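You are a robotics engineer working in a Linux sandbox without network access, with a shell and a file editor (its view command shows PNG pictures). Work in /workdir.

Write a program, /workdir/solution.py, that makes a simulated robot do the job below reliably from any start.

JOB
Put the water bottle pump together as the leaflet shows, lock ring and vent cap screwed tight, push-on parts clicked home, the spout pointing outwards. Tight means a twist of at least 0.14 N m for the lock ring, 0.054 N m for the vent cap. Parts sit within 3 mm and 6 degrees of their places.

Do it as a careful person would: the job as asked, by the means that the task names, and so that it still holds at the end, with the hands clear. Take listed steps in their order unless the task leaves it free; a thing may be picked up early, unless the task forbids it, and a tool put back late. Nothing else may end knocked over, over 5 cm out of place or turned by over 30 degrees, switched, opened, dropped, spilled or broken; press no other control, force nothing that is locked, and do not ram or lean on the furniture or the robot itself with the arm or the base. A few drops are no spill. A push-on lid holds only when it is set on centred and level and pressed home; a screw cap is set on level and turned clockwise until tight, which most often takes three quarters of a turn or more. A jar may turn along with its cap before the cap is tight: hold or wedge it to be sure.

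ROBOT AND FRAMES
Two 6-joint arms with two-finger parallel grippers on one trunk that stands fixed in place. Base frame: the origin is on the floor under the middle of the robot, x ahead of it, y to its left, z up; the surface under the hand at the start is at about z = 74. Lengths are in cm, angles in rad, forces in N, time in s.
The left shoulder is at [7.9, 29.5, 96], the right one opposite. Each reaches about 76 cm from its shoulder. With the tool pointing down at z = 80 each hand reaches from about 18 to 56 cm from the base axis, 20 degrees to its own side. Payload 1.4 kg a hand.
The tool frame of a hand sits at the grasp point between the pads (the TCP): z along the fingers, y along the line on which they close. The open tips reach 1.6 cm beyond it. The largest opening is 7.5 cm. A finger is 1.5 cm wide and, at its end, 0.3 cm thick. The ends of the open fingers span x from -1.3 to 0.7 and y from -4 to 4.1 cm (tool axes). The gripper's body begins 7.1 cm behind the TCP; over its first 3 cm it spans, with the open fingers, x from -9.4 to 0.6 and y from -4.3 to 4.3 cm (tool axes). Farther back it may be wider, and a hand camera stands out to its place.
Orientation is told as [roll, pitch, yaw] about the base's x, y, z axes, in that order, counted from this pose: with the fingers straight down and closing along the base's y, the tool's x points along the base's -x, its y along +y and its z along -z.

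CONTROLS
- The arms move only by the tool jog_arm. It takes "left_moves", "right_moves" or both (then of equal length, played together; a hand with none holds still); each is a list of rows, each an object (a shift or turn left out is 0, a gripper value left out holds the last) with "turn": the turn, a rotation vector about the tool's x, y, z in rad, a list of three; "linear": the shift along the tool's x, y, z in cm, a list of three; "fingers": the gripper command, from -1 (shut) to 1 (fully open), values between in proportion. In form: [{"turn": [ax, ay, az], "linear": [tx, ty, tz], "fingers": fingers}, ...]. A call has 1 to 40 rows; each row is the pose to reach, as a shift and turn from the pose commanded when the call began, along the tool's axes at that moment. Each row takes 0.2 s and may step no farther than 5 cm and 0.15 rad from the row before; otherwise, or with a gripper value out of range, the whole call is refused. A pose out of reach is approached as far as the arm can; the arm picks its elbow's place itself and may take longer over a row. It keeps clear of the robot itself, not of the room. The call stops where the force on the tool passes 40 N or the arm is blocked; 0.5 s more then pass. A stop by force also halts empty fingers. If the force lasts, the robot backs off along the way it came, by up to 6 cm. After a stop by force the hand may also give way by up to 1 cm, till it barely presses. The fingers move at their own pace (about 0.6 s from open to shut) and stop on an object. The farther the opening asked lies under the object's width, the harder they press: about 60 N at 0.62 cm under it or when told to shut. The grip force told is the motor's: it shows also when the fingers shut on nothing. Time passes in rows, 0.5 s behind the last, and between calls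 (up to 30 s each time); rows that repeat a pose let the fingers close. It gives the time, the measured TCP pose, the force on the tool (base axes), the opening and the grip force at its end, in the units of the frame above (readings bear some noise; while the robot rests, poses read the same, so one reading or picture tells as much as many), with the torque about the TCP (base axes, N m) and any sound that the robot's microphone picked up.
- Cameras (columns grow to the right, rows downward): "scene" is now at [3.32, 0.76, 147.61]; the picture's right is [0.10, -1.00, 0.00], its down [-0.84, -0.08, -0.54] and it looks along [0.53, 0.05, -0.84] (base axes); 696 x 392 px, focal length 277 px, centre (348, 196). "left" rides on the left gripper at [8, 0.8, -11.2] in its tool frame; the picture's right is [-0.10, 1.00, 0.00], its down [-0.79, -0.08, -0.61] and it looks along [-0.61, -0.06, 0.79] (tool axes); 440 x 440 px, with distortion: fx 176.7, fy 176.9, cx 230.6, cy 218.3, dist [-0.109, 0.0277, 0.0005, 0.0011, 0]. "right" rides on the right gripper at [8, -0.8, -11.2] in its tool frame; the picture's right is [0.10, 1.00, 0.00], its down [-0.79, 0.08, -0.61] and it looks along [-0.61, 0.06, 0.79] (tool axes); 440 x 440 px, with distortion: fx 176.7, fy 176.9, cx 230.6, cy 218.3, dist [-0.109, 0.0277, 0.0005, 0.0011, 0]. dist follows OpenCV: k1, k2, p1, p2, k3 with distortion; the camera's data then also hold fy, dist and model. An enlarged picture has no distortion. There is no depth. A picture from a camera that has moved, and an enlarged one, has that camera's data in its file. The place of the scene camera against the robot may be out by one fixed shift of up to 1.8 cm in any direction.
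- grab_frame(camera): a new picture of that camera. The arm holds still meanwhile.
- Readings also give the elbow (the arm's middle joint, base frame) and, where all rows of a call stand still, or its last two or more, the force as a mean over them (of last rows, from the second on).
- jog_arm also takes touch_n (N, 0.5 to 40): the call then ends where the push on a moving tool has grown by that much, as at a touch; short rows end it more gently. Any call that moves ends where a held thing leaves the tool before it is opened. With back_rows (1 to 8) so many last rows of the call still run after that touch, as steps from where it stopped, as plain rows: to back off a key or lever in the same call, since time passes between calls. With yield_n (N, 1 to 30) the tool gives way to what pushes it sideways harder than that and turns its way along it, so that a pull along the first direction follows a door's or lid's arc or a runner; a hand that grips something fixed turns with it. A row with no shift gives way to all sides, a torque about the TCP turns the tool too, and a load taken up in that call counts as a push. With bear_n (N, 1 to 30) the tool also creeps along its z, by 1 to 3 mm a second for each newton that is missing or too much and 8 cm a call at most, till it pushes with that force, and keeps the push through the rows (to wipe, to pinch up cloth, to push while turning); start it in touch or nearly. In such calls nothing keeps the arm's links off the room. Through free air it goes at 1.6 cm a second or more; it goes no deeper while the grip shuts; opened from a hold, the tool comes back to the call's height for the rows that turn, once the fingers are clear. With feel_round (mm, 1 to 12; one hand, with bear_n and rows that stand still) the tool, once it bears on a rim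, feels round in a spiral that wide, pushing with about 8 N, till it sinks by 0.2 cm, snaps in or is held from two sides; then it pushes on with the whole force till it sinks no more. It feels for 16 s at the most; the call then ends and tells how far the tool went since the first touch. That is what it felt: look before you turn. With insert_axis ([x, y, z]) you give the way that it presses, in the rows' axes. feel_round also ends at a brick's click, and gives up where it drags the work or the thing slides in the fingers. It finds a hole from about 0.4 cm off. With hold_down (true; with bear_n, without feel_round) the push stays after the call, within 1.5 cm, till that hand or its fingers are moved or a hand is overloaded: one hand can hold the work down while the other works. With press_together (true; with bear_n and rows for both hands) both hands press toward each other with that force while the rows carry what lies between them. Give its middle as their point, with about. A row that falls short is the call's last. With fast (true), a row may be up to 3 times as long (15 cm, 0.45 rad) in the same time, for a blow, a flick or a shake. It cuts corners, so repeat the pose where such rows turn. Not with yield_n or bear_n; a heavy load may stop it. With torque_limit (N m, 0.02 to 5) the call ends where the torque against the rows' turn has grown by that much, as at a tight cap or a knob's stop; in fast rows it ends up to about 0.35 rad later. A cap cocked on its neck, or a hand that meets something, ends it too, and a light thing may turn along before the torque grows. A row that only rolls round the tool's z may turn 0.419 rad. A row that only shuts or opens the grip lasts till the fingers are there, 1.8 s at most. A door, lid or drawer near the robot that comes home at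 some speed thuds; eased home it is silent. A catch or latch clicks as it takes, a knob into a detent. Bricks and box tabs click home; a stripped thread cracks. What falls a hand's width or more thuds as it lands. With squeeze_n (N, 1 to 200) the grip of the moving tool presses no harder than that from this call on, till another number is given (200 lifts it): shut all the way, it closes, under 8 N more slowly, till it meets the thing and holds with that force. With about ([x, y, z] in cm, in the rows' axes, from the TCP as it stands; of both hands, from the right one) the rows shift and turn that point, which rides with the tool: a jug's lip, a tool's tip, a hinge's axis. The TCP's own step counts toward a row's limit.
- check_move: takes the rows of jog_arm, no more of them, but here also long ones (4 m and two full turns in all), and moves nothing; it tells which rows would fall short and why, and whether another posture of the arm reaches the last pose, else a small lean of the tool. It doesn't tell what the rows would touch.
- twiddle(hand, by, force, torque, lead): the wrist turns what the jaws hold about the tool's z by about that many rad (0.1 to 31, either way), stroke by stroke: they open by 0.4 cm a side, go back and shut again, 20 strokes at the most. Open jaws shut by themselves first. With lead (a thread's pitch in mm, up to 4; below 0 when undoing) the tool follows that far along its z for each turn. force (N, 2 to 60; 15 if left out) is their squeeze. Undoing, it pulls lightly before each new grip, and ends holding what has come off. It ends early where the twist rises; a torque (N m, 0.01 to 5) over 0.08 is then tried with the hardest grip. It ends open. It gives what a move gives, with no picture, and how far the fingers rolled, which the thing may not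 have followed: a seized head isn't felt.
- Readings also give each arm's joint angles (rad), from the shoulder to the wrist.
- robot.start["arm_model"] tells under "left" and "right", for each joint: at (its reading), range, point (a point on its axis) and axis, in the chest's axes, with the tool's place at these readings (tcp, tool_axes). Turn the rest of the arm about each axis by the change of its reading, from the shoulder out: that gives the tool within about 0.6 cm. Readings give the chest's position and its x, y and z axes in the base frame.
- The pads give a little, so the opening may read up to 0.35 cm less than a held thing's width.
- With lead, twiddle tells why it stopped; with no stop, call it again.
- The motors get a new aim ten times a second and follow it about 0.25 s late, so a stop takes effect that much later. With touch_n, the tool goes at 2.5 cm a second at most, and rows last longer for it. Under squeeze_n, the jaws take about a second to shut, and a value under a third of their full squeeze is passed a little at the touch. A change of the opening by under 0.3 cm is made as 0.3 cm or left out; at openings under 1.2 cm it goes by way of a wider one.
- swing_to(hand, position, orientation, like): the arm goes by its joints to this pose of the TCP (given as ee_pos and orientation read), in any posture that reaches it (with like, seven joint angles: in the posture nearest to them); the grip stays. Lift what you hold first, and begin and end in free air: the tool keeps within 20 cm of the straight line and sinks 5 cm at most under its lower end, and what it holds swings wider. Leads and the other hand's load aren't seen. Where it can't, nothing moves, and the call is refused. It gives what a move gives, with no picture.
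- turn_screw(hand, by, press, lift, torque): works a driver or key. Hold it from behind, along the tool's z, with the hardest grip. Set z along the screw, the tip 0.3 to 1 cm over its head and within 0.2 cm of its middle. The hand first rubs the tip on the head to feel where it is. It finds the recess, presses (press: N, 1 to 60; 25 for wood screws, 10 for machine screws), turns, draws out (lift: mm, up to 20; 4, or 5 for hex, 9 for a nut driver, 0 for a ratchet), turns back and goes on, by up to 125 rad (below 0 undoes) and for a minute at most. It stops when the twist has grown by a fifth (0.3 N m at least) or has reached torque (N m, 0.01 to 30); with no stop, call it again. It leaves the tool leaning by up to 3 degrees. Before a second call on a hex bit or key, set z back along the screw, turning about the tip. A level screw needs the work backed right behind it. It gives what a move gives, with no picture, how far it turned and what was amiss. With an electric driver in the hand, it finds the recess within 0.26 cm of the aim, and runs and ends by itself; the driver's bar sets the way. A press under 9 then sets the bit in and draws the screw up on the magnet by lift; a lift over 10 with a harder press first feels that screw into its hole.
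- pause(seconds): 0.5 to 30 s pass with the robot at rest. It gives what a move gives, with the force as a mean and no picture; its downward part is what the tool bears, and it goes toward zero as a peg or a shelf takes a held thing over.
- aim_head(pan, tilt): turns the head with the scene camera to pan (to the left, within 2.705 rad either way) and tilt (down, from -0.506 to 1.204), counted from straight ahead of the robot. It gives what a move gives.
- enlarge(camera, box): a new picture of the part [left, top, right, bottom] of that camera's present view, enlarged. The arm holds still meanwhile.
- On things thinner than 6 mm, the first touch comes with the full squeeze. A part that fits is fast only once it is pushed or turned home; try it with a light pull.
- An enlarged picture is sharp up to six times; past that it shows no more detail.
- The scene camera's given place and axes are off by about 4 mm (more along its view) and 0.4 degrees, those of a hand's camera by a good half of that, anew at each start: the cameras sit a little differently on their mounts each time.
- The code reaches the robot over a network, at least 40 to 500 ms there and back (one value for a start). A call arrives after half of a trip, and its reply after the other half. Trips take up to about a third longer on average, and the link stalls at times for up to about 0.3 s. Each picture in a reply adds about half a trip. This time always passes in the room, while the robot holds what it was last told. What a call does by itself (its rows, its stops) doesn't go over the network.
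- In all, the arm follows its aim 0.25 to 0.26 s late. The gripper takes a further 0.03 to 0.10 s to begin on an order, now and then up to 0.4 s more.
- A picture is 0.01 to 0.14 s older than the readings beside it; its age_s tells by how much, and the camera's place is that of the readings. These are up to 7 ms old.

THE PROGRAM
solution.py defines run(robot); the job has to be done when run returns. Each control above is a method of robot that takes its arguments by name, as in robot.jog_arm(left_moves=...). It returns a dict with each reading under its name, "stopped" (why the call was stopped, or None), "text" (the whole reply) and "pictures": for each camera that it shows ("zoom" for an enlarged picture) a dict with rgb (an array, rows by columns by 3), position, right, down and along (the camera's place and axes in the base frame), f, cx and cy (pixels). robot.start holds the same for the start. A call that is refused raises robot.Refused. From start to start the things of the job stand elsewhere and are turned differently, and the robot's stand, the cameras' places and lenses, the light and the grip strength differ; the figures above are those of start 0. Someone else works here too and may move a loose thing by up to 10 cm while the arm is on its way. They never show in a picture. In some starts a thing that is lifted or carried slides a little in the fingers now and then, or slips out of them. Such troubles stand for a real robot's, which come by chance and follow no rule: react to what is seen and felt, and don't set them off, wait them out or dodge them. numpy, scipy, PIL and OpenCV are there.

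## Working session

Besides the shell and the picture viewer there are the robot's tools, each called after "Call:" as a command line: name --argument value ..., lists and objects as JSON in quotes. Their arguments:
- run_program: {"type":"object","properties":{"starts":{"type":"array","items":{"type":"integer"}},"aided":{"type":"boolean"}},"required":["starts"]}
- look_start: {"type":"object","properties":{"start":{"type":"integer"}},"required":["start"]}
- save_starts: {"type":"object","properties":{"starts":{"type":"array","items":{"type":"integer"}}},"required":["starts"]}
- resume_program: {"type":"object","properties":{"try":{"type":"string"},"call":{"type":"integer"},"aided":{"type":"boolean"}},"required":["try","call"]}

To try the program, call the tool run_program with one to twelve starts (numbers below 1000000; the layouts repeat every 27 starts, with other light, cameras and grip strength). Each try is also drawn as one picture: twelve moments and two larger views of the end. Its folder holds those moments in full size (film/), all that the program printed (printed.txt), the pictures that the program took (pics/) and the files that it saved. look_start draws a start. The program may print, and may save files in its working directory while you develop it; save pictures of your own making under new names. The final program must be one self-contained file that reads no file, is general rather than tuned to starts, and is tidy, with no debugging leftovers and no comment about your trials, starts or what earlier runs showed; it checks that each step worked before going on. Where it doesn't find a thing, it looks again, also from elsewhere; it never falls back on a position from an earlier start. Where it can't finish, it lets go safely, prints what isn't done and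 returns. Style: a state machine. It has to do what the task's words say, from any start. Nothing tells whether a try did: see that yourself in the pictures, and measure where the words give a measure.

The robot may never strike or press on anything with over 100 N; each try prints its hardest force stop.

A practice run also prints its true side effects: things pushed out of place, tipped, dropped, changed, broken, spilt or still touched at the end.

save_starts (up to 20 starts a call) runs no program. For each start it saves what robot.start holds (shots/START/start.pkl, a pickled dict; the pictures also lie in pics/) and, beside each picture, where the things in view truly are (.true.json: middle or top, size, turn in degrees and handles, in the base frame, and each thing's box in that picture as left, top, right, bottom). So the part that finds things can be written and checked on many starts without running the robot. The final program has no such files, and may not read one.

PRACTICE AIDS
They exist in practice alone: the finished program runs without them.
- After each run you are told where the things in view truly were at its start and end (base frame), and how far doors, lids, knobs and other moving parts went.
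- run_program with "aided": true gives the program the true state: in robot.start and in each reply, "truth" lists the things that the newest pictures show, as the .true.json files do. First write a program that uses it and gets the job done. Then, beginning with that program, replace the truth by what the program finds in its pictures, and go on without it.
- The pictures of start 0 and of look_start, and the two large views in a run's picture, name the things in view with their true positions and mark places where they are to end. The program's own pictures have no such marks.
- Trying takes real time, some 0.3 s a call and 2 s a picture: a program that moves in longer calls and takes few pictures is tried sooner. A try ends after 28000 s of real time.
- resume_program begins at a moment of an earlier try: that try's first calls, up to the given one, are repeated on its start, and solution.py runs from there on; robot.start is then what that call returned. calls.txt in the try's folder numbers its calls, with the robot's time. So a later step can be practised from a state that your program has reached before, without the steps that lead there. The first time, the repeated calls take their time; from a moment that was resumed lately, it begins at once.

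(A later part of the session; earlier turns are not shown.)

```bash
cd /workdir && cat -n src/g_arm.py
```

```text
     1	
     2	
     3	# ---------------------------------------------------------------- moving an arm
     4	# The joints are soft springs with friction: a joint comes to rest a lag short of its aim.
     5	# All moves are therefore made in joint space, with the aim led by that lag.
     6	
     7	STIFFNESS = np.array([80, 80, 80, 10, 10, 10]) * 100.0          # N cm / rad
     8	RUN_UP = np.array([0.008, 0.04, 0.018, 0.025, 0.025, 0.025])    # a joint is set finely from this far back
     9	EASE = np.array([0.003, 0, 0.008, 0.017, 0.009, 0.008])         # and then its aim is eased off, so that it stays
    10	HOVER = 0.03                                                    # the shoulder's turn for the last descent
    11	LAG = np.array([[7, 29, 11, 25, 20, 15], [7, 29, 23, 25, 20, 15]]) / 1000      # going back, going forward
    12	MOST_LAG = np.array([15, 60, 45, 55, 50, 65]) / 1000
    13	SHOULDER = np.arange(6) == 1
    14	SLACK = np.array([0.0008, 0.0008, 0.001, 0.002, 0.002, 0.002])
    15	
    16	
    17	class Setback(Exception):
    18	    """Something didn't go as planned, and the step has to be taken up again."""
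    19	
    20	
    21	class Blocked(Setback):
    22	    """An arm has met something."""
    23	
    24	
    25	class Link:
    26	    """The robot; every reply updates both arms, and a click that is heard is noted."""
    27	
    28	    def __init__(self, robot):
    29	        self.robot, self.arms, self.clicked = robot, [], False
    30	        self.berth = 0.0        # more room between the arms, once the robot has found them too close
    31	
    32	    def call(self, name, **arguments):
    33	        reply = getattr(self.robot, name)(**arguments)
    34	        if "left_ee_pos" in reply:
    35	            self.clicked |= bool(re.search("heard:.*(snap|click)", reply["text"]))
    36	            for arm in self.arms:
    37	                arm.read(reply)
    38	                if reply["stopped"]:        # a stop of either arm resets the commands of both
    39	                    arm.lose_aim()
    40	        return reply
    41	
    42	
    43	class Arm:
    44	    """An arm with its gripper and camera. q are the joints as read, aim as commanded, pose is the true tool pose."""
    45	
    46	    def __init__(self, link, side, belief):
    47	        start = link.robot.start
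    48	        self.link, self.side, self.belief, self.chain = link, side, belief, Chain(start, side)
    49	        self.sign = 1 if side == "left" else -1
    50	        self.way = np.array([1, 1, 1, -1, 1, 1])
    51	        self.lag = LAG.copy()
    52	        # Joint offsets, backlash, sag, passing slack, the base's pose and the tool's.
    53	        self.errors = np.r_[np.zeros(6), [-0.002, -0.001, -0.001, -0.004, -0.004, -0.004], np.zeros(21)]
    54	        belief.start(self, variance([0.03] * 6, [0.002] * 6, [0.006] * 3, SLACK, [0.4] * 3, [0.008] * 3,
    55	                                    [0.25] * 3, [0.006] * 3))
    56	        self.q = self.aim = np.array(start[side + "_joint angles"])[REAL_JOINTS]
    57	        self.read(start)
    58	        self.aim, self.strain, self.aim_known = self.q.copy(), np.zeros(6), True
    59	        self.load, self.grasp, self.held_width, self.mount_error = None, None, 0.0, np.eye(4)
    60	        self.lens = {key: value for key, value in start["pictures"][side].items() if key != "rgb"}
    61	        self.mount, self.wood = inv(self.reading) @ camera_frame(self.lens), np.zeros(3)
    62	        self.home = np.array([-0.35, -0.15, 1.75, 1.2, np.pi / 2, 0])
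    63	        link.arms.append(self)
    64	
    65	    # ------------------------------------------------------------ where it is
    66	
    67	    def read(self, reply):
    68	        def own(name):
    69	            return np.array(reply[f"{self.side}_{name}"], float)
    70	        self.reading = pose(own("ee_pos"), Rotation.from_euler("xyz", own("orientation")).as_matrix() @ DOWN)
    71	        q = self.chain.inverse(self.reading)
    72	        coarse = own("joint angles")[REAL_JOINTS]
    73	        q = coarse if q is None or abs(q - coarse).max() > 0.02 else q
    74	        keep = np.ones(len(self.errors))
    75	        keep[15:21] = np.exp(-np.sqrt(abs(q - self.q)))
    76	        self.errors *= keep
    77	        self.belief.fade(self, keep, variance(np.zeros(15), SLACK * np.sqrt(1 - keep[15:21] ** 2), np.zeros(12)))
    78	        self.q, self.width, self.grip_force = q, float(own("width")), float(own("grip_force"))
    79	        self.wrench = np.r_[own("ft_force"), 100 * own("ft_torque")]
    80	
    81	    def joint_terms(self, q, play):
    82	        """How the first 21 errors turn the joints."""
    83	        pitch = np.cumsum(q[1:4])
    84	        arms = np.sin(pitch + np.angle(self.chain.links)) * (1, 1, 0.8)
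    85	        sag = np.zeros((6, 3))
    86	        sag[1:4] = np.diag(np.cumsum(arms[::-1])[::-1])
    87	        return np.c_[np.eye(6), np.diag(play), sag, np.eye(6)]
    88	
    89	    def ends(self):
    90	        base = pose(self.chain.points[0])
    91	        return nudged(base, self.errors[21:27]) @ inv(base), nudged(np.eye(4), self.errors[27:])
    92	
    93	    @property
    94	    def play(self):
    95	        return np.tanh((self.aim - self.q) / 0.006)
    96	
    97	    def pose_at(self, q, play=None):
    98	        base, tool = self.ends()
    99	        return base @ self.chain.forward(q + self.joint_terms(q, self.way if play is None else play) @ self.errors[:21]) @ tool
   100	
   101	    @property
   102	    def pose(self):
   103	        return self.pose_at(self.q, self.play)
   104	
   105	    def joints_for(self, T, room=0.06):
   106	        """The joints, as read, that put the tool at T; None if it can't get there."""
   107	        base, tool = self.ends()
   108	        q = self.chain.inverse(inv(base) @ T @ inv(tool))
   109	        if q is not None:
   110	            q = q - self.joint_terms(q, self.way) @ self.errors[:21]
   111	            if self.chain.room(q) >= room:
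   112	                return q
   113	        return None
   114	
   115	    def terms(self, point):
   116	        T = self.pose
   117	        joints = self.chain.jacobian(self.q + self.errors[:6], point) @ self.joint_terms(self.q, self.play)
   118	        return [(self, np.c_[joints, lever(self.chain.points[0], point), lever(T[:3, 3], point) @ twice(T[:3, :3])])]
   119	
   120	    def correct(self, step):
   121	        self.errors += step
   122	
   123	    def believed(self, told=None):
   124	        """Where the hand's camera truly is, given where the robot says it is."""
   125	        return self.pose @ inv(self.mount_error) @ (self.mount if told is None else inv(self.reading) @ told)
   126	
   127	    def beads(self, q=None, width=None, own_view=False):
   128	        """Spheres that cover the arm: the fingers first, then the hand and the links."""
   129	        q, width = self.q if q is None else q, self.width if width is None else width
   130	        T, points, _ = self.chain.unfold(q + self.joint_terms(q, self.way) @ self.errors[:21])
   131	        base, tool = self.ends()
   132	        fingers = FINGER_BEADS + (0, width / 2, 0, 0)
   133	        lens = np.zeros((0, 4)) if own_view else [np.r_[self.mount[:3, 3], 1.8]]
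   134	        hand = np.vstack([fingers, fingers * (1, -1, 1, 1), HAND_BEADS, lens])
   135	        links = [np.r_[points[i] + s * (points[i + 1] - points[i]), 4.2] for i in (1, 2) for s in (0.25, 0.5, 0.75, 1)]
   136	        motor = points[4] + 2.5 * unit(points[4] - apply(T, self.chain.wrist_in_tool))
   137	        links = np.array([*links, np.r_[motor, 3.3]])
   138	        return np.vstack([np.c_[apply(base @ T @ tool, hand[:, :3]), hand[:, 3]],
   139	                          np.c_[apply(base, links[:, :3]), links[:, 3]]])
   140	
   141	    def screens(self, own_view):
   142	        """The arm as shapes that hide things from a camera."""
   143	        T = self.pose
   144	        rest = self.beads(own_view=own_view)[2 * len(FINGER_BEADS) + 12:]
   145	        return [*[(FINGER_HULLS[s], T @ pose(s * self.width / 2 * EY)) for s in (-1, 1)], (PALM, T),
   146	                ([Beads(rest)], np.eye(4))]
   147	
   148	    # ------------------------------------------------------------ commands
   149	
   150	    def run(self, aims, width=None, **options):
   151	        """Takes the aim through these joint angles, a row or more for each."""
   152	        path, last = [], self.aim
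   153	        for aim in aims:
   154	            marks = [self.chain.forward(q) for q in np.linspace(last, aim, 2 + int(abs(aim - last).max() / 0.2))]
   155	            steps = (len(marks) - 1) * np.array([gap(b, a) for a, b in zip(marks, marks[1:])])
   156	            count = 1 + int(max(abs(aim - last).max() / 0.14, *(max(norm(s[:3]) / 4, norm(s[3:]) / 0.13) for s in steps)))
   157	            path += [last + (aim - last) * (i + 1) / count for i in range(count)]
   158	            last = aim
   159	        fingers = {} if width is None else {"fingers": float(np.clip(2 * width / OPENING - 1, -1, 1))}
   160	        for first in range(0, len(path), 40):
   161	            back = inv(self.chain.forward(self.aim))
   162	            poses = [back @ self.chain.forward(aim) for aim in path[first:first + 40]]
   163	            rows = [{"linear": T[:3, 3].tolist(), "turn": rotvec(T[:3, :3]).tolist(), **fingers} for T in poses]
   164	            self.aim = path[first:first + 40][-1].copy()
   165	            reply = self.link.call("jog_arm", **{self.side + "_moves": rows}, **options)
   166	            short = re.search(r"short by ([\d.]+) cm and ([\d.]+) rad", reply["text"])
   167	            self.aim_known &= not short
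   168	            if reply["stopped"]:
   169	                raise Blocked(f"the {self.side} arm {reply['stopped']}")
   170	            if short and (float(short[1]) > 0.3 or float(short[2]) > 0.12):
   171	                self.lose_aim()
   172	                self.link.berth = min(self.link.berth + 0.6 * ("other arm" in reply["text"]), 1.8)
   173	                raise Setback(f"the {self.side} arm fell {short[0]}")
   174	
   175	    def lose_aim(self):
   176	        self.aim, self.strain, self.aim_known = self.q.copy(), np.zeros(6), False
   177	
   178	    def lead(self, way):
   179	        """The lag of each joint when it goes that way."""
   180	        return np.where(way > 0, self.lag[1], -self.lag[0]) * (way != 0)
   181	
   182	    def learn_lag(self, aim, way):
   183	        for j in np.flatnonzero(way):
   184	            at = int(way[j] > 0), j
   185	            self.lag[at] += 0.6 * (np.clip((aim[j] - self.q[j]) * way[j], LAG[at] / 3, MOST_LAG[j]) - self.lag[at])
   186	
   187	    def follow(self, path, width=None, strains=None, **options):
   188	        """Takes the joints themselves through these angles; strains are their deflections by a push."""
   189	        aims, last, mark = [], self.q, self.q
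   190	        lead = np.clip(self.aim - self.q - self.strain, -self.lag[0] - 0.005, self.lag[1] + 0.005)
   191	        if path[0][1] < self.q[1] - 0.002 and lead[1] > -self.lag[0, 1] / 2 and strains is None:
   192	            aims += [np.where(SHOULDER, self.q - self.lag[0], self.q + lead)] * 2       # or the hand would dip at first
   193	        for q, strain in zip(path, strains or [np.zeros(6)] * len(path)):
   194	            going = abs(q - mark) > 0.002
   195	            lead, mark = np.where(going, self.lead(np.sign(q - mark)), lead), np.where(going, q, mark)
   196	            if abs(q - last).max() > 0.12:
   197	                aims.append(last + lead + 0.15 * (q - last))
   198	            aims.append(q + lead + strain)
   199	            last, self.strain = q, strain
   200	        self.run(aims, width, **options)
   201	
   202	    def strain_for(self, q, point, force):
   203	        """The deflection of the joints that pushes down at point with this force."""
   204	        return -force * self.chain.jacobian(q + self.errors[:6], point)[2] / STIFFNESS
   205	
   206	    def find_aim(self):
   207	        """After a stop the commanded pose is in doubt; a move to an absolute pose, in free air, settles it."""
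   208	        if not self.aim_known or self.chain.bend(self.q) < 0 or (abs(self.aim - self.q) > MOST_LAG + 0.02).any():
   209	            self.lose_aim()
   210	            self.aim[1:4] += max(0.3 - self.chain.bend(self.q), 0) * np.array([-0.6, 1, -0.4])
   211	            T = self.chain.forward(self.aim)
   212	            reply = self.link.call("swing_to", hand=self.side, position=T[:3, 3].tolist(),
   213	                                   orientation=Rotation.from_matrix(T[:3, :3] @ DOWN).as_euler("xyz").tolist(),
   214	                                   like=np.insert(self.aim, 2, 0).tolist())
   215	            self.aim_known = not reply["stopped"]
   216	
   217	    def line(self, T, step=1.2):
   218	        """The joints along the straight way from here to T; None if part of it is out of reach."""
   219	        here = self.pose
   220	        d = gap(T, here)
   221	        count = 1 + int(max(norm(d[:3]) / step, norm(d[3:]) / 0.1))
   222	        path = [self.joints_for(nudged(here, d * (i + 1) / count), room=0.03) for i in range(count)]
   223	        return None if any(q is None for q in path) else path
   224	
   225	    def slide_to(self, T, width=None, step=1.2, **options):
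   226	        path = self.line(T, step)
   227	        if path is None:
   228	            raise Setback(f"the {self.side} arm can't go straight there")
   229	        self.follow(path, width, **options)
   230	
   231	    def eased(self):
   232	        """The aim, taken back so far that no joint is about to slip."""
   233	        return self.q + np.clip(self.aim - self.q, EASE - LAG[0] - (0, 0, 0.003, 0, 0, 0), LAG[1] - EASE)
   234	
   235	    def set_joints(self, target, chosen):
   236	        """Sets the chosen joints finely: each steps back and comes up from its usual side."""
   237	        way = self.way * chosen
   238	        behind = (target - self.q) * way > np.minimum(RUN_UP, 0.025)
   239	        back = np.where(behind, self.q + self.lead(way), target - way * RUN_UP + self.lead(-way))
   240	        back = np.where(chosen, back, self.eased())
   241	        end = np.where(chosen, target + self.lead(way), self.eased())
   242	        self.run([back, back, back, (back + end) / 2, end, end, end, end - way * EASE])
   243	        self.learn_lag(end, way)
   244	
   245	    def nearest(self, T, point, chosen, weights):
   246	        """The joints that come nearest to T when only the chosen ones turn, and the weighted miss at point."""
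   247	        local, q = apply(inv(T), point), self.q.copy()
   248	        play = np.where(chosen, self.way, self.play)
   249	        for _ in range(4):
   250	            here = self.pose_at(q, play)
   251	            miss = weights * np.r_[point - apply(here, local), gap(T, here)[3:]]
   252	            J = weights[:, None] * self.chain.jacobian(q + self.errors[:6], apply(here, local))[:, chosen]
   253	            q[chosen] += np.linalg.lstsq(J, miss, rcond=None)[0]
   254	        return q, miss
   255	
   256	    def hover(self, T, point, within=0.08, tilt=0.02, turn=0.05, height=HOVER):
   257	        """Stands so that the shoulder alone, coming down, takes the tool to T. Tells if it had to move."""
   258	        weights = 1 / np.array([within, within, within, tilt, tilt, turn])
   259	        for attempt in range(8):
   260	            for joints, enough in (([1], 1.0), ([0, 1, 3], 0.7), ([0, 1, 3, 4, 5], 0.7), (range(6), np.inf)):
   261	                chosen = np.isin(range(6), joints)
   262	                q, miss = self.nearest(T, point, chosen, weights)
   263	                if max(norm(miss[:3]), norm(miss[3:5]), abs(miss[5])) < enough * (1 + 0.1 * attempt):
   264	                    break
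   265	            if abs(q - self.q).max() > 0.35 or self.chain.room(q) < 0.02 or self.chain.bend(q) < 0.15:
   266	                raise Setback(f"the {self.side} arm can't be set there")
   267	            q[1] -= height
   268	            chosen &= abs(q - self.q) > 0.0004
   269	            chosen[1] = abs(q[1] - self.q[1]) > 0.3 * height
   270	            if not chosen.any():
   271	                return attempt > 0
   272	            if attempt >= 3 and (abs(q - self.q) > 0.8 * RUN_UP).sum() >= 2:
   273	                self.aim_known = False
   274	                raise Setback(f"the {self.side} arm doesn't go where it is sent")
   275	            self.set_joints(q, chosen)
   276	        return True
   277	
   278	    def descend(self, T, point, creep=False):
   279	        """Comes down from hovering, by the shoulder alone, till point is at its height or touches.
   280	
   281	        With creep, it takes smaller steps, so as not to pass that height."""
   282	        def missing():
   283	            return self.nearest(T, point, SHOULDER, np.array([0, 0, 1, 0, 0, 0]))[0][1] - self.q[1]
   284	
   285	        lag = 0.017 if creep else max(self.lag[1, 1], 0.024)
   286	        end = np.where(SHOULDER, self.q + missing() + lag, self.eased())
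   287	        self.run([self.eased(), (self.eased() + end) / 2, end])
   288	        for _ in range(7 if creep else 2):
   289	            if missing() > (0.002 if creep else 0.003):
   290	                self.run([self.aim + SHOULDER * (missing() / 2 + 0.001 if creep else missing() + 0.002)])
   291	
   292	    def sink(self, T, point, depth):
   293	        """Goes straight down the line of T by depth, by the shoulder and the wrist alone."""
   294	        top = apply(self.pose @ inv(T), point)[2] - point[2]
   295	        moving, weights = np.isin(range(6), [1, 3]), np.array([1, 1, 3, 0, 0, 0])
   296	        heights = top - np.linspace(0, depth, 1 + int(np.ceil(depth / 0.3)))[1:]
   297	        self.follow([self.nearest(lifted(T, h), point + h * EZ, moving, weights)[0] for h in heights])
   298	
   299	    def bear(self, point, force):
   300	        """Pushes straight down at point, from where it is, and keeps pushing."""
   301	        rest = self.q + self.lead(self.way) * (0, 1, 0, 0.5, 0, 0)
   302	        self.strain = self.strain_for(self.q, point, force)
   303	        self.run([rest + share * self.strain for share in (0.2, 0.4, 0.6, 0.8, 0.9, 1, 1, 1)])
   304	
   305	    def rub(self, point, force):
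   306	        """Pushes down at point and stirs it in a growing spiral; the soft wrist takes up most of the stirring."""
   307	        moving, weights = np.isin(range(6), [0, 3]), np.array([1, 1, 0, 0, 0, 0])
   308	        shifts = [(0.15 + 0.018 * i) * heading(i * np.pi / 4) for i in range(28)] + [np.zeros(3)] * 3
   309	        path = [self.nearest(pose(shift) @ self.pose, point + shift, moving, weights)[0] for shift in shifts]
   310	        self.follow(path, strains=[self.strain_for(self.q, point, force)] * len(path))
   311	        self.relax()
   312	
   313	    def draw(self, shift, force):
   314	        """Pushes down with the fingertips and slides them slowly by shift."""
   315	        path = self.line(pose(shift) @ self.pose, step=0.15)
   316	        if path is None:
   317	            raise Setback(f"the {self.side} arm can't go straight there")
   318	        self.bear(apply(self.pose, TIP * EZ), force)
   319	        self.follow(path, strains=[self.strain_for(q, apply(self.pose_at(q), TIP * EZ), force) for q in path])
   320	        self.relax()
   321	
   322	    def relax(self, width=None):
   323	        strain, self.strain = self.strain, np.zeros(6)
   324	        self.run([self.q + share * strain for share in (0.7, 0.35, 0)], width)
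   325	
   326	    def circle(self, centre, lean, yaw, press=0.0):
   327	        """Turns the hand slowly to this yaw, its fingertips round centre, pressing down meanwhile, and lets it settle."""
   328	        turn = wrap(yaw - tool_yaw(self.pose))
   329	        yaws = np.linspace(yaw - turn, yaw, 2 + int(abs(turn) / 0.05))[1:]
   330	        path = [self.joints_for(tip_at(centre, tool_axes(y, lean)), 0.03) for y in (*yaws, yaw, yaw)]
   331	        if any(q is None for q in path):
   332	            raise Setback(f"the {self.side} arm can't turn there")
   333	        self.follow(path, strains=[self.strain_for(q, centre, press * min(1, (i + 1) / 2)) for i, q in enumerate(path)])
   334	
   335	    def open(self, width):
   336	        """Eases off first, since fingers that open under a push jam on what they touch."""
   337	        self.relax()
   338	        with contextlib.suppress(Blocked):
   339	            return self.run([self.aim] * 2, min(width, OPENING))
   340	        self.run([self.aim] * 2, min(width, OPENING))
   341	
   342	    def shut(self, force):
   343	        self.run([self.aim] * 3, 0, squeeze_n=force)
```

```bash
cd /workdir && cat -n src/h_sight.py
```

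```text
     1	
     2	
     3	# ---------------------------------------------------------------- seeing
     4	
     5	class Head:
     6	    """The scene camera."""
     7	
     8	    side = "scene"
     9	
    10	    def __init__(self, link, belief):
    11	        link.call("aim_head", pan=0.0, tilt=1.03)
    12	        self.lens = {k: v for k, v in link.call("grab_frame", camera="scene")["pictures"]["scene"].items() if k != "rgb"}
    13	        self.errors, self.wood = np.zeros(6), np.zeros(3)
    14	        belief.start(self, variance([1.0] * 3, [0.007] * 3))
    15	
    16	    def believed(self, told=None):
    17	        return nudged(camera_frame(self.lens) if told is None else told, self.errors)
    18	
    19	    def terms(self, point):
    20	        return [(self, lever(self.believed()[:3, 3], point))]
    21	
    22	    def correct(self, step):
    23	        self.errors += step
    24	
    25	
    26	def tints(rgb):
    27	    """log(red / green), log(blue / green) and log brightness of each pixel."""
    28	    logs = np.log(cv2.GaussianBlur(rgb.astype(np.float32), (0, 0), 0.6) + 8)
    29	    return np.dstack([logs[..., 0] - logs[..., 1], logs[..., 2] - logs[..., 1], logs.max(2)])
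    30	
    31	
    32	def likeness(tint, kind):
    33	    """How far tints go towards a kind's colour and beside it, as shares of that colour."""
    34	    a, b = kind.colour / (kind.colour @ kind.colour)
    35	    return tint[..., :2] @ (a, b), abs(tint[..., :2] @ (b, -a))
    36	
    37	
    38	def patches(mask):
    39	    """The pixels (column, row) of each connected patch."""
    40	    labels, _ = ndimage.label(mask)
    41	    for i, box in enumerate(ndimage.find_objects(labels)):
    42	        yield np.argwhere(labels[box] == i + 1)[:, ::-1] + (box[1].start, box[0].start)
    43	
    44	
    45	class Table:
    46	    """The table top in a picture of the scene camera: its colour, its near edge and what stands tall on it."""
    47	
    48	    CELL = 0.5
    49	    TALL = 28.0
    50	    NEAREST = 21.0      # the robot's plate hides what is nearer
    51	
    52	    def __init__(self, view, screens):
    53	        x, y = np.meshgrid(np.arange(8, 100, self.CELL), np.arange(-80, 80, self.CELL), indexing="ij")
    54	        self.cells = np.dstack([x, y, np.full_like(x, TABLE)])
    55	        pixels = view.project(self.cells)
    56	        coarse = hidden(screens, self.cells[::2, ::2].reshape(-1, 3), view.eye).reshape(x[::2, ::2].shape)
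    57	        covered = ndimage.binary_dilation(coarse, iterations=2).repeat(2, 0).repeat(2, 1)
    58	        seen = view.inside(pixels) & ~covered & ((x > self.NEAREST) | (abs(y) > 48))
    59	        top = view.sample(tints(view.rgb), pixels)
    60	        self.middle = self.cells[seen & (abs(x - 46) < 12) & (abs(y) < 36)]
    61	        top -= self.wood(view)
    62	        self.inward, self.edge = self.near_edge(top[..., 2], seen & (abs(y) < 48))
    63	        foreign = (np.hypot(top[..., 0], top[..., 1]) > 0.11) & seen & (self.inside(self.cells) > 6)
    64	        foreign = ndimage.uniform_filter(foreign.astype(float), 5) > 0.5
    65	        foreign = ndimage.binary_fill_holes(foreign)
    66	        core = ndimage.distance_transform_edt(np.pad(foreign, 12, mode="edge"))[12:-12, 12:-12] * self.CELL > 5.5
    67	        self.tall = ndimage.binary_propagation(core, mask=foreign & (ndimage.distance_transform_edt(~core) * self.CELL < 8))
    68	        self.small = foreign & ~self.tall & (top[..., 2] > -0.5)
    69	        self.wall_distance = ndimage.distance_transform_edt(~self.tall) * self.CELL
    70	        self.strangers = np.zeros((0, 4))
    71	
    72	    def wood(self, view):
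    73	        """The tint that the table top has in a picture."""
    74	        pixels = view.project(self.middle[None, ::3])
    75	        top = view.sample(tints(view.rgb), pixels)[view.inside(pixels)]
    76	        return np.median(top[top[:, 2] >= np.percentile(top[:, 2], 30)], axis=0)
    77	
    78	    def near_edge(self, light, seen):
    79	        """The innermost of the sharp straight steps from dark to light, as a direction and a distance."""
    80	        slope = np.dstack(np.gradient(light))[seen]
    81	        found = [(0.62, self.NEAREST, 0.0)]
    82	        for angle in np.radians(np.arange(-56, 57)):
    83	            d = ((self.cells[seen] @ heading(angle) + 100) / self.CELL).astype(int)
    84	            count = np.bincount(d)
    85	            step = np.bincount(d, np.clip(slope @ heading(angle)[:2] / 0.12, -1, 1)) / np.maximum(count, 90)
    86	            distance = (np.arange(len(step)) + 0.5) * self.CELL - 100
    87	            step[distance > 40] = 0
    88	            found += [(step[i], distance[i], angle) for i in np.flatnonzero(step == ndimage.maximum_filter1d(step, 7))]
    89	        best, _, angle = max(found)
    90	        return heading(angle), max(d for step, d, a in found if abs(a - angle) < 0.02 and step >= 0.9 * best)
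    91	
    92	    def inside(self, points):
    93	        return np.asarray(points) @ self.inward - self.edge
    94	
    95	    def from_walls(self, points):
    96	        index = ((np.asarray(points)[..., :2] - self.cells[0, 0, :2]) / self.CELL).round().astype(int)
    97	        index = np.clip(index, 0, np.array(self.tall.shape) - 1)
    98	        return self.wall_distance[index[..., 0], index[..., 1]]
    99	
   100	    def account_for(self, view, parts):
   101	        """Makes columns (x, y, radius, top) of the small things that are none of the parts."""
   102	        outlines = [apply(part.pose, part.skin()) for part in parts]
   103	        self.edge = min([self.edge] + [(p @ self.inward).min() - 1.5 for p in outlines])
   104	        shadows = np.vstack([view.eye + (p - view.eye) * (TABLE - view.eye[2]) / (p[:, 2:] - view.eye[2])
   105	                             for p in outlines])
   106	        labels, count = ndimage.label(ndimage.binary_closing(self.small, iterations=2))
   107	        for i in range(count):
   108	            cells = self.cells[labels == i + 1]
   109	            centre = cells.mean(0)
   110	            if len(cells) > 12 and np.linalg.norm(shadows - centre, axis=1).min() > 3.5:
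   111	                radius = min(np.linalg.norm(cells - centre, axis=1).max(), 8) + 0.5
   112	                self.strangers = np.vstack([self.strangers, (*centre[:2], radius, TABLE + min(1.3 * radius, 8))])
   113	
   114	    def recognise(self, part):
   115	        """Takes back the column of a small thing that has turned out to be this part."""
   116	        apart = np.linalg.norm(self.strangers[:, :2] - part.middle[:2], axis=1)
   117	        self.strangers = self.strangers[apart > np.maximum(self.strangers[:, 2], 3.5)]
   118	
   119	    def spots(self, view, kind, raised):
   120	        """Places on the table that have the colour of this kind of part, the likeliest first."""
   121	        t = tints(view.rgb) - self.wood(view)
   122	        along, across = likeness(t, kind)
   123	        white = norm(kind.colour) < 0.25
   124	        match = (along > 0.55) & (along < 1.7) & (across < 0.42 * along) & (t[..., 2] > (-0.45 if white else -1.1))
   125	        joined = list(patches(ndimage.binary_closing(match, iterations=2) | match))
   126	        large = np.zeros_like(match)        # a part may have run together with something big of its colour
   127	        for pixels in joined:
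   128	            large[pixels[:, 1], pixels[:, 0]] = len(pixels) > (2.5 * kind.radius * view.f / (view.eye[2] - TABLE)) ** 2
   129	        found = []
   130	        for pixels in (*joined, *patches(ndimage.binary_opening(match & large))):
   131	            place = view.on_plane(pixels.mean(0), TABLE + raised + min(kind.middle[2], kind.width / 2))
   132	            beyond = self.inside(place) < -10 or self.from_walls(place) == 0 or place[0] > 85 or abs(place[1]) > 65
   133	            if beyond or not 4 <= len(pixels) <= 4000 or norm((place - view.eye)[:2]) > 1.6 * (view.eye[2] - TABLE):
   134	                continue
   135	            size = 4 * np.sqrt(np.linalg.eigvalsh(np.cov(pixels.T)) + 0.3) * norm(place - view.eye) / view.f
   136	            colour = np.median(t[pixels[:, 1], pixels[:, 0], :2], axis=0)
   137	            miss = norm(np.log(size / (kind.across, 1.7 * kind.radius))) + norm(colour - kind.colour) / norm(kind.colour)
   138	            found.append((miss, place))
   139	        return [place for miss, place in sorted(found, key=lambda f: f[0]) if miss < 2]
   140	
   141	
   142	class Sight:
   143	    """Takes pictures, fits parts to them and hands the results to the belief."""
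   144	
   145	    def __init__(self, link, belief, parts):
   146	        self.link, self.belief, self.parts = link, belief, parts
   147	        self.head = Head(link, belief)
   148	        self.table, self.sure_of_ends = None, 0.0
   149	
   150	    def zoom(self, camera, point=None, radius=0.0):
   151	        """An enlarged picture round a point; without one, the camera's whole view."""
   152	        lens = camera.lens
   153	        size = np.array([696, 392] if camera is self.head else [440, 440])
   154	        centre, half = size / 2, size / 2
   155	        if point is not None:
   156	            c = apply(inv(camera.believed()), point)
   157	            x = c[:2] / max(c[2], 1.0)
   158	            k1, k2 = lens.get("dist", (0, 0))[:2]
   159	            r2 = min(x @ x, 2.0)
   160	            half = half * np.clip(radius / norm(c) * lens["f"] / half[1], 1 / 6, 1)
   161	            centre = np.clip(x * (1 + k1 * r2 + k2 * r2 * r2) * lens["f"] + (lens["cx"], lens["cy"]), half, size - half)
   162	        box = np.r_[centre - half, centre + half].round().astype(int).tolist()
   163	        view = View(self.link.call("enlarge", camera=camera.side, box=box)["pictures"]["zoom"])
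   164	        view.camera, view.frame = camera, camera.believed(view.told)
   165	        return view
   166	
   167	    def screens(self, camera, part=None):
   168	        """What may hide the part from that camera."""
   169	        screens = [(PLATE, np.eye(4))] + [screen for arm in self.link.arms for screen in arm.screens(arm is camera)]
   170	        for other in self.parts if part else ():
   171	            if other is not part and other.known and other not in part.fitted:
   172	                if norm(other.middle - part.middle) < other.kind.radius + part.kind.radius + 5:
   173	                    screens.append((other.kind.shape, other.pose))
   174	        return screens
   175	
   176	    def calibrate_lens(self, arm):
   177	        """Finds how the camera sits on the hand, from the open fingertips. Tells if it saw them."""
   178	        view = self.zoom(arm, apply(arm.pose, -0.3 * EZ), 5.0)
   179	        view.frame = inv(arm.reading) @ view.told
   180	        tips = [(FINGERTIPS, np.eye(4))]
   181	        starts = [T for d in (-0.6, 0, 0.6) for T in slide(view, tips, pose(d * unit(view.eye)), 0.8, count=1)]
   182	        fit = max((refine(view, tips, T, spread(0.3, 0.0005)) for T in starts), key=lambda f: f.score)
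   183	        if fit.score > 0.55:
   184	            arm.mount_error = fit.T
   185	        return fit.score > 0.55
   186	
   187	    def hinges(self, part):
   188	        """The lines (point, direction), in the hand's frame, about which a held part may swing or roll."""
   189	        if part.kind is not SPOUT:
   190	            return [(EZ, EY)]
   191	        by_tube = part.parent.held_width < 1.4
   192	        return [(EZ, EY), (apply(part.local, TUBE), part.local[:3, 0 if by_tube else 2])]
   193	
   194	    def swung(self, part):
   195	        """Poses that a held part may have swung or rolled to."""
   196	        poses = [part.local]
   197	        for point, axis in self.hinges(part)[::-1]:
   198	            poses = [pose(point, rot(angle * axis)) @ pose(-point) @ T
   199	                     for T in poses for angle in (0, 0.13, -0.13, 0.28, -0.28, 0.45, -0.45)]
   200	        return [part.parent.pose @ T for T in poses[1:]]
   201	
   202	    def freedom(self, part):
   203	        """How far the part may have got, unseen, from where it was: a covariance in its parent's frame."""
   204	        if part.parent is None:
   205	            return variance(1.0, 1.0, 0, 0, 0, 0 if part.kind.round and part.upright else 0.15)
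   206	        if isinstance(part.parent, Arm):
   207	            swings = [np.r_[cross(axis, part.local[:3, 3] - point), axis] for point, axis in self.hinges(part)]
   208	            return variance(0.3, 0.05, 0.3, 0.03, 0.05, 0.05) + sum(0.04 * np.outer(s, s) for s in swings)
   209	        return variance(0.15, 0.15, 0.5, 0.08, 0.08, 0.1)
   210	
   211	    def fit(self, view, part, reach=0.0):
   212	        """The best fit of the part within reach of where it is believed to be."""
   213	        view.frame = view.camera.believed(view.told)
   214	        T, shapes, screens = part.pose, part.shapes(), self.screens(view.camera, part)
   215	        H = self.belief.rows(part, view.camera, T[:3, 3])
   216	        known = H @ self.belief.cov @ H.T
   217	        turn = twice(np.eye(3) if part.parent is None else part.parent.pose[:3, :3])
   218	        prior = np.linalg.inv(2 * known + turn @ self.freedom(part) @ turn.T + variance([0.03] * 3, [0.006] * 3))
   219	        best = refine(view, shapes, T, prior, screens)
   220	        reach, spin = max(reach, 3 * np.sqrt(np.trace(known[:3, :3]))), min(3 * np.sqrt(known[5, 5]), np.pi)
   221	        if best.score < 0.72:
   222	            starts = slide(view, shapes, T, reach + 0.5, screens)
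   223	            if part.parent is None:
   224	                starts += [set_down(part.kind, start, view.eye) for start in starts]
   225	            elif isinstance(part.parent, Arm) and best.score < (0.66 if part.kind is SPOUT else 0.6):
   226	                starts += self.swung(part)
   227	            for start in starts:
   228	                other = refine(view, shapes, start, prior, screens, expected=T)
   229	                best = other if other.score > best.score + 0.04 and other.count > 0.6 * best.count else best
   230	        if spin > 0.4 and not part.kind.round:
   231	            starts = [nudged(best.T, a * np.eye(6)[5]) for a in np.arange(-spin, spin, 0.2)]
   232	            rough = sorted((refine(view, shapes, S, prior, screens, (4, 2), T) for S in starts), key=lambda f: -f.score)
   233	            best = max(best, *(refine(view, shapes, f.T, prior, screens, (2, 1.3, 0.9), T) for f in rough[:4]),
   234	                       key=lambda f: f.score)
   235	        best.pull = (best.info + prior) @ gap(best.T, T)
   236	        return best
   237	
   238	    def tinted(self, view, part, T):
   239	        """Whether the picture has the part's colour along its outline at pose T."""
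   240	        line = Outline(view, [(part.kind.shape, T)], self.screens(view.camera, part))
   241	        deep = 0.3 * view.f / norm(T[:3, 3] - view.eye)
   242	        beside = line.pixels[:, None] + np.array([-deep, -4, 4, deep])[:, None] * line.across[:, None]
   243	        along, across = likeness(view.sample(tints(view.rgb), beside) - view.camera.wood, part.kind)
   244	        return ((along > 0.4) & (across < 0.6 * along)).any(1).mean() > 0.3
   245	
   246	    def measure(self, view, part, reach=0.0, least=0.5):
   247	        """Fits the part and takes the result in. Tells if the part was seen."""
   248	        fit = self.fit(view, part, reach)
   249	        if fit.score < least or fit.count < 25 or (isinstance(part.parent, Part) and not self.tinted(view, part, fit.T)):
   250	            return False
   251	        if part.kind is SEAL and isinstance(part.parent, Arm):      # squashed by the grip, its outline would mislead
   252	            return True
   253	        sight = part.middle - view.eye
   254	        pixel = norm(sight) / view.f
   255	        bias = variance([0.6 * pixel] * 3, [0.006 + 0.7 * pixel / part.kind.radius] * 3)
   256	        bias[:3, :3] += np.outer(sight, sight) * (0.002 + 0.4 * pixel / (part.kind.width / 2)) ** 2
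   257	        A = lever(part.middle, part.pose[:3, 3])
   258	        damp = np.linalg.inv(np.eye(6) + fit.info @ A @ bias @ A.T)
   259	        info, pull = damp @ fit.info, damp @ fit.pull
   260	        H = self.belief.rows(part, view.camera, part.pose[:3, 3])
   261	        surprise = pull @ np.linalg.solve(info + info @ H @ self.belief.cov @ H.T @ info + 1e-6 * np.eye(6), pull)
   262	        if surprise > 25:
   263	            part.loosen(self.freedom(part))
   264	        self.belief.update(H, info, pull)
   265	        return True
   266	
   267	    def look(self, camera, part, reach=0.0, least=0.5):
   268	        """One picture of one part."""
   269	        points = apply(part.pose, part.skin())
   270	        middle = (points.min(0) + points.max(0)) / 2
   271	        view = self.zoom(camera, middle, np.linalg.norm(points - middle, axis=1).max() + 0.5 + reach)
   272	        return self.measure(view, part, reach, least)
   273	
   274	    def survey(self):
   275	        view = self.zoom(self.head)
   276	        self.table = Table(view, self.screens(self.head))
   277	        self.head.wood = self.table.wood(view)
   278	        return view
   279	
   280	    def identify(self, view, part, place, screens):
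   281	        """The best fit of a part at rest near a place."""
   282	        view.frame = view.camera.believed(view.told)
   283	        kind, best = part.kind, Fit(None, 0.0, 0, None)
   284	        shapes = [(kind.shape, np.eye(4))] + [(p.kind.shape, p.local) for p in self.parts if p.parent is part]
   285	        H = self.belief.rows(Fixed, view.camera, place)
   286	        doubt = H @ self.belief.cov @ H.T
   287	        rests = [np.eye(4), *kind.lying]
   288	        for rest in rests[::-1] if kind in (PIPE, SPOUT) else rests:
   289	            level = abs(rest[2, 2]) > 0.97
   290	            prior = np.linalg.inv(doubt + variance(2, 2, 0.03, [0.003 if level else 0.02] * 2, 0.3))
   291	            tries = []
   292	            for yaw in [0] if kind.round and level else np.arange(0, 2, 1 / 8 if kind is BODY else 1 / 16) * np.pi:
   293	                T = pose(R=rot(yaw * EZ)) @ rest
   294	                T[:3, 3] += np.r_[place[:2] - apply(T, kind.middle)[:2], TABLE]
   295	                for start in slide(view, shapes, T, 2.0 + len(part.fitted) / 4, count=2 if kind.round and level else 1):
   296	                    tries.append(refine(view, shapes, start, prior, blurs=(7, 3.5)))
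   297	            for rough in sorted(tries, key=lambda f: -f.score)[:4]:
   298	                fit = refine(view, shapes, rough.T, prior, screens, blurs=(3, 1.5, 1, 0.9))
   299	                in_view = view.inside(view.project(apply(fit.T, part.skin()))).mean() > 0.9
   300	                best = fit if fit.score > best.score and fit.count > 30 and in_view else best
   301	            if best.score > 0.68 and kind is not SPOUT:
   302	                break
   303	        return best
   304	
   305	    def tell_ends(self, view, body):
   306	        """The body looks much alike from both ends. Weighs how well its arms fit either way round, and turns it if need be."""
   307	        borne = [part for part in self.parts if part.parent is body]
   308	        if all(part.kind not in (CAP, PIPE, SPOUT) for part in borne):
   309	            view.frame, flip = view.camera.believed(view.told), pose(R=rot(np.pi * EZ))
   310	            screens = [*self.screens(view.camera, body), (BODY.shape[:1], body.pose), *((p.kind.shape, p.pose) for p in borne)]
   311	            prior = np.linalg.inv(variance([0.05] * 3, 0.005, 0.005, 0.05))
   312	            same, other = (refine(view, [(BODY.shape[1:], np.eye(4))], T, prior, screens, (2.5, 1.3, 0.9)).score
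   313	                           for T in (body.pose, body.pose @ flip))
   314	            self.sure_of_ends = min(self.sure_of_ends + same - other, 0.6)
   315	            if self.sure_of_ends < 0:
   316	                body.local, self.sure_of_ends = body.local @ flip, -self.sure_of_ends
   317	
   318	    def close_up(self, camera, place, radius, views):
   319	        """An enlarged picture that shows this place: one of the views, or a new one."""
   320	        for view in views:
   321	            if view.inside(view.project(place), radius / norm(place - view.eye) * view.f):
   322	                return view
   323	        views.append(self.zoom(camera, place, max(9.0, radius + 1)))
   324	        return views[-1]
   325	
   326	    def search(self, part, whole, views):
   327	        """Looks for a part by its colours and its outline. Tells if it was found."""
   328	        taken = [p for p in self.parts if p.local is not None and p.parent is None and p is not part]
   329	        marks = [p for p in self.parts if p.parent is part and p.kind in (BALL, RING)]
   330	        sought = [(part.kind, 0.0)] + [(p.kind, p.local[2, 3]) for p in marks]
   331	        spots = [place for kind, raised in sought[::-1] for place in self.table.spots(whole, kind, raised)
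   332	                 if all(norm((p.middle - place)[:2]) > p.kind.across / 2 + 0.3 for p in taken)
   333	                 and not hidden([(BODY.shape[:1], p.pose) for p in taken if p.kind is BODY], place[None], whole.eye)[0]]
   334	        best, best_view = Fit(None, 0.52, 0, None), None
   335	        for place in spots[:5]:
   336	            view = self.close_up(whole.camera, place, part.kind.radius + 1.5 + len(part.fitted) / 2, views)
   337	            fit = self.identify(view, part, place, self.screens(whole.camera))
   338	            if fit.score > max(best.score, 0.65 * (abs(place[1]) > 42)):        # out there, other things lie about
   339	                best, best_view = fit, view
   340	            if best.score > 0.68:
   341	                break
   342	        if best_view is not None:
   343	            part.rest(set_down(part.kind, best.T, best_view.eye), within=2.0)
   344	            self.measure(best_view, part)
   345	            self.table.recognise(part)
   346	            if part.kind is BODY:
   347	                self.sure_of_ends = 0.03
   348	                self.tell_ends(best_view, part)
   349	        return best_view is not None
   350	
   351	    def find(self):
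   352	        """Checks with the scene camera where the loose parts are, and searches for those that aren't there."""
   353	        whole, views = self.survey(), []
   354	        loose = sorted((p for p in self.parts if p.parent is None), key=lambda p: not (p.kind is BODY and p.known))
   355	        for part in loose:
   356	            if part.local is not None:
   357	                points = apply(part.pose, part.skin())
   358	                if hidden(self.screens(self.head, part), points, whole.eye).mean() < 0.4:
   359	                    view = self.close_up(self.head, points.mean(0), np.ptp(points, axis=0).max() / 2 + 0.5, views)
   360	                    if not self.measure(view, part, least=0.53 if part.kind is BODY else 0.6):
   361	                        part.local = None
   362	                    elif part.kind is BODY:
   363	                        self.tell_ends(view, part)
   364	        for part in loose:
   365	            if part.local is None:
   366	                self.search(part, whole, views)
   367	        self.table.account_for(whole, [p for p in loose if p.local is not None])
   368	
   369	
   370	class Fixed:
   371	    """Anything that is known without error."""
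   372	
   373	    @staticmethod
   374	    def terms(point):
   375	        return []
   376	
   377	
   378	def set_down(kind, T, eye=None):
   379	    """The resting pose on the table that is nearest to T, as seen from eye or from straight above."""
   380	    eye = T[:3, 3] + EZ if eye is None else eye
   381	    rest = max([np.eye(4), *kind.lying], key=lambda r: r[2, :3] @ T[2, :3])
   382	    R = T[:3, :3] @ rest[:3, :3].T
   383	    down = pose(R=rot(EZ * np.arctan2(R[1, 0] - R[0, 1], R[0, 0] + R[1, 1]))) @ rest
   384	    d = T[:3, 3] - eye
   385	    down[:3, 3] = eye + d * (TABLE + rest[2, 3] - eye[2]) / d[2]
   386	    return down
```

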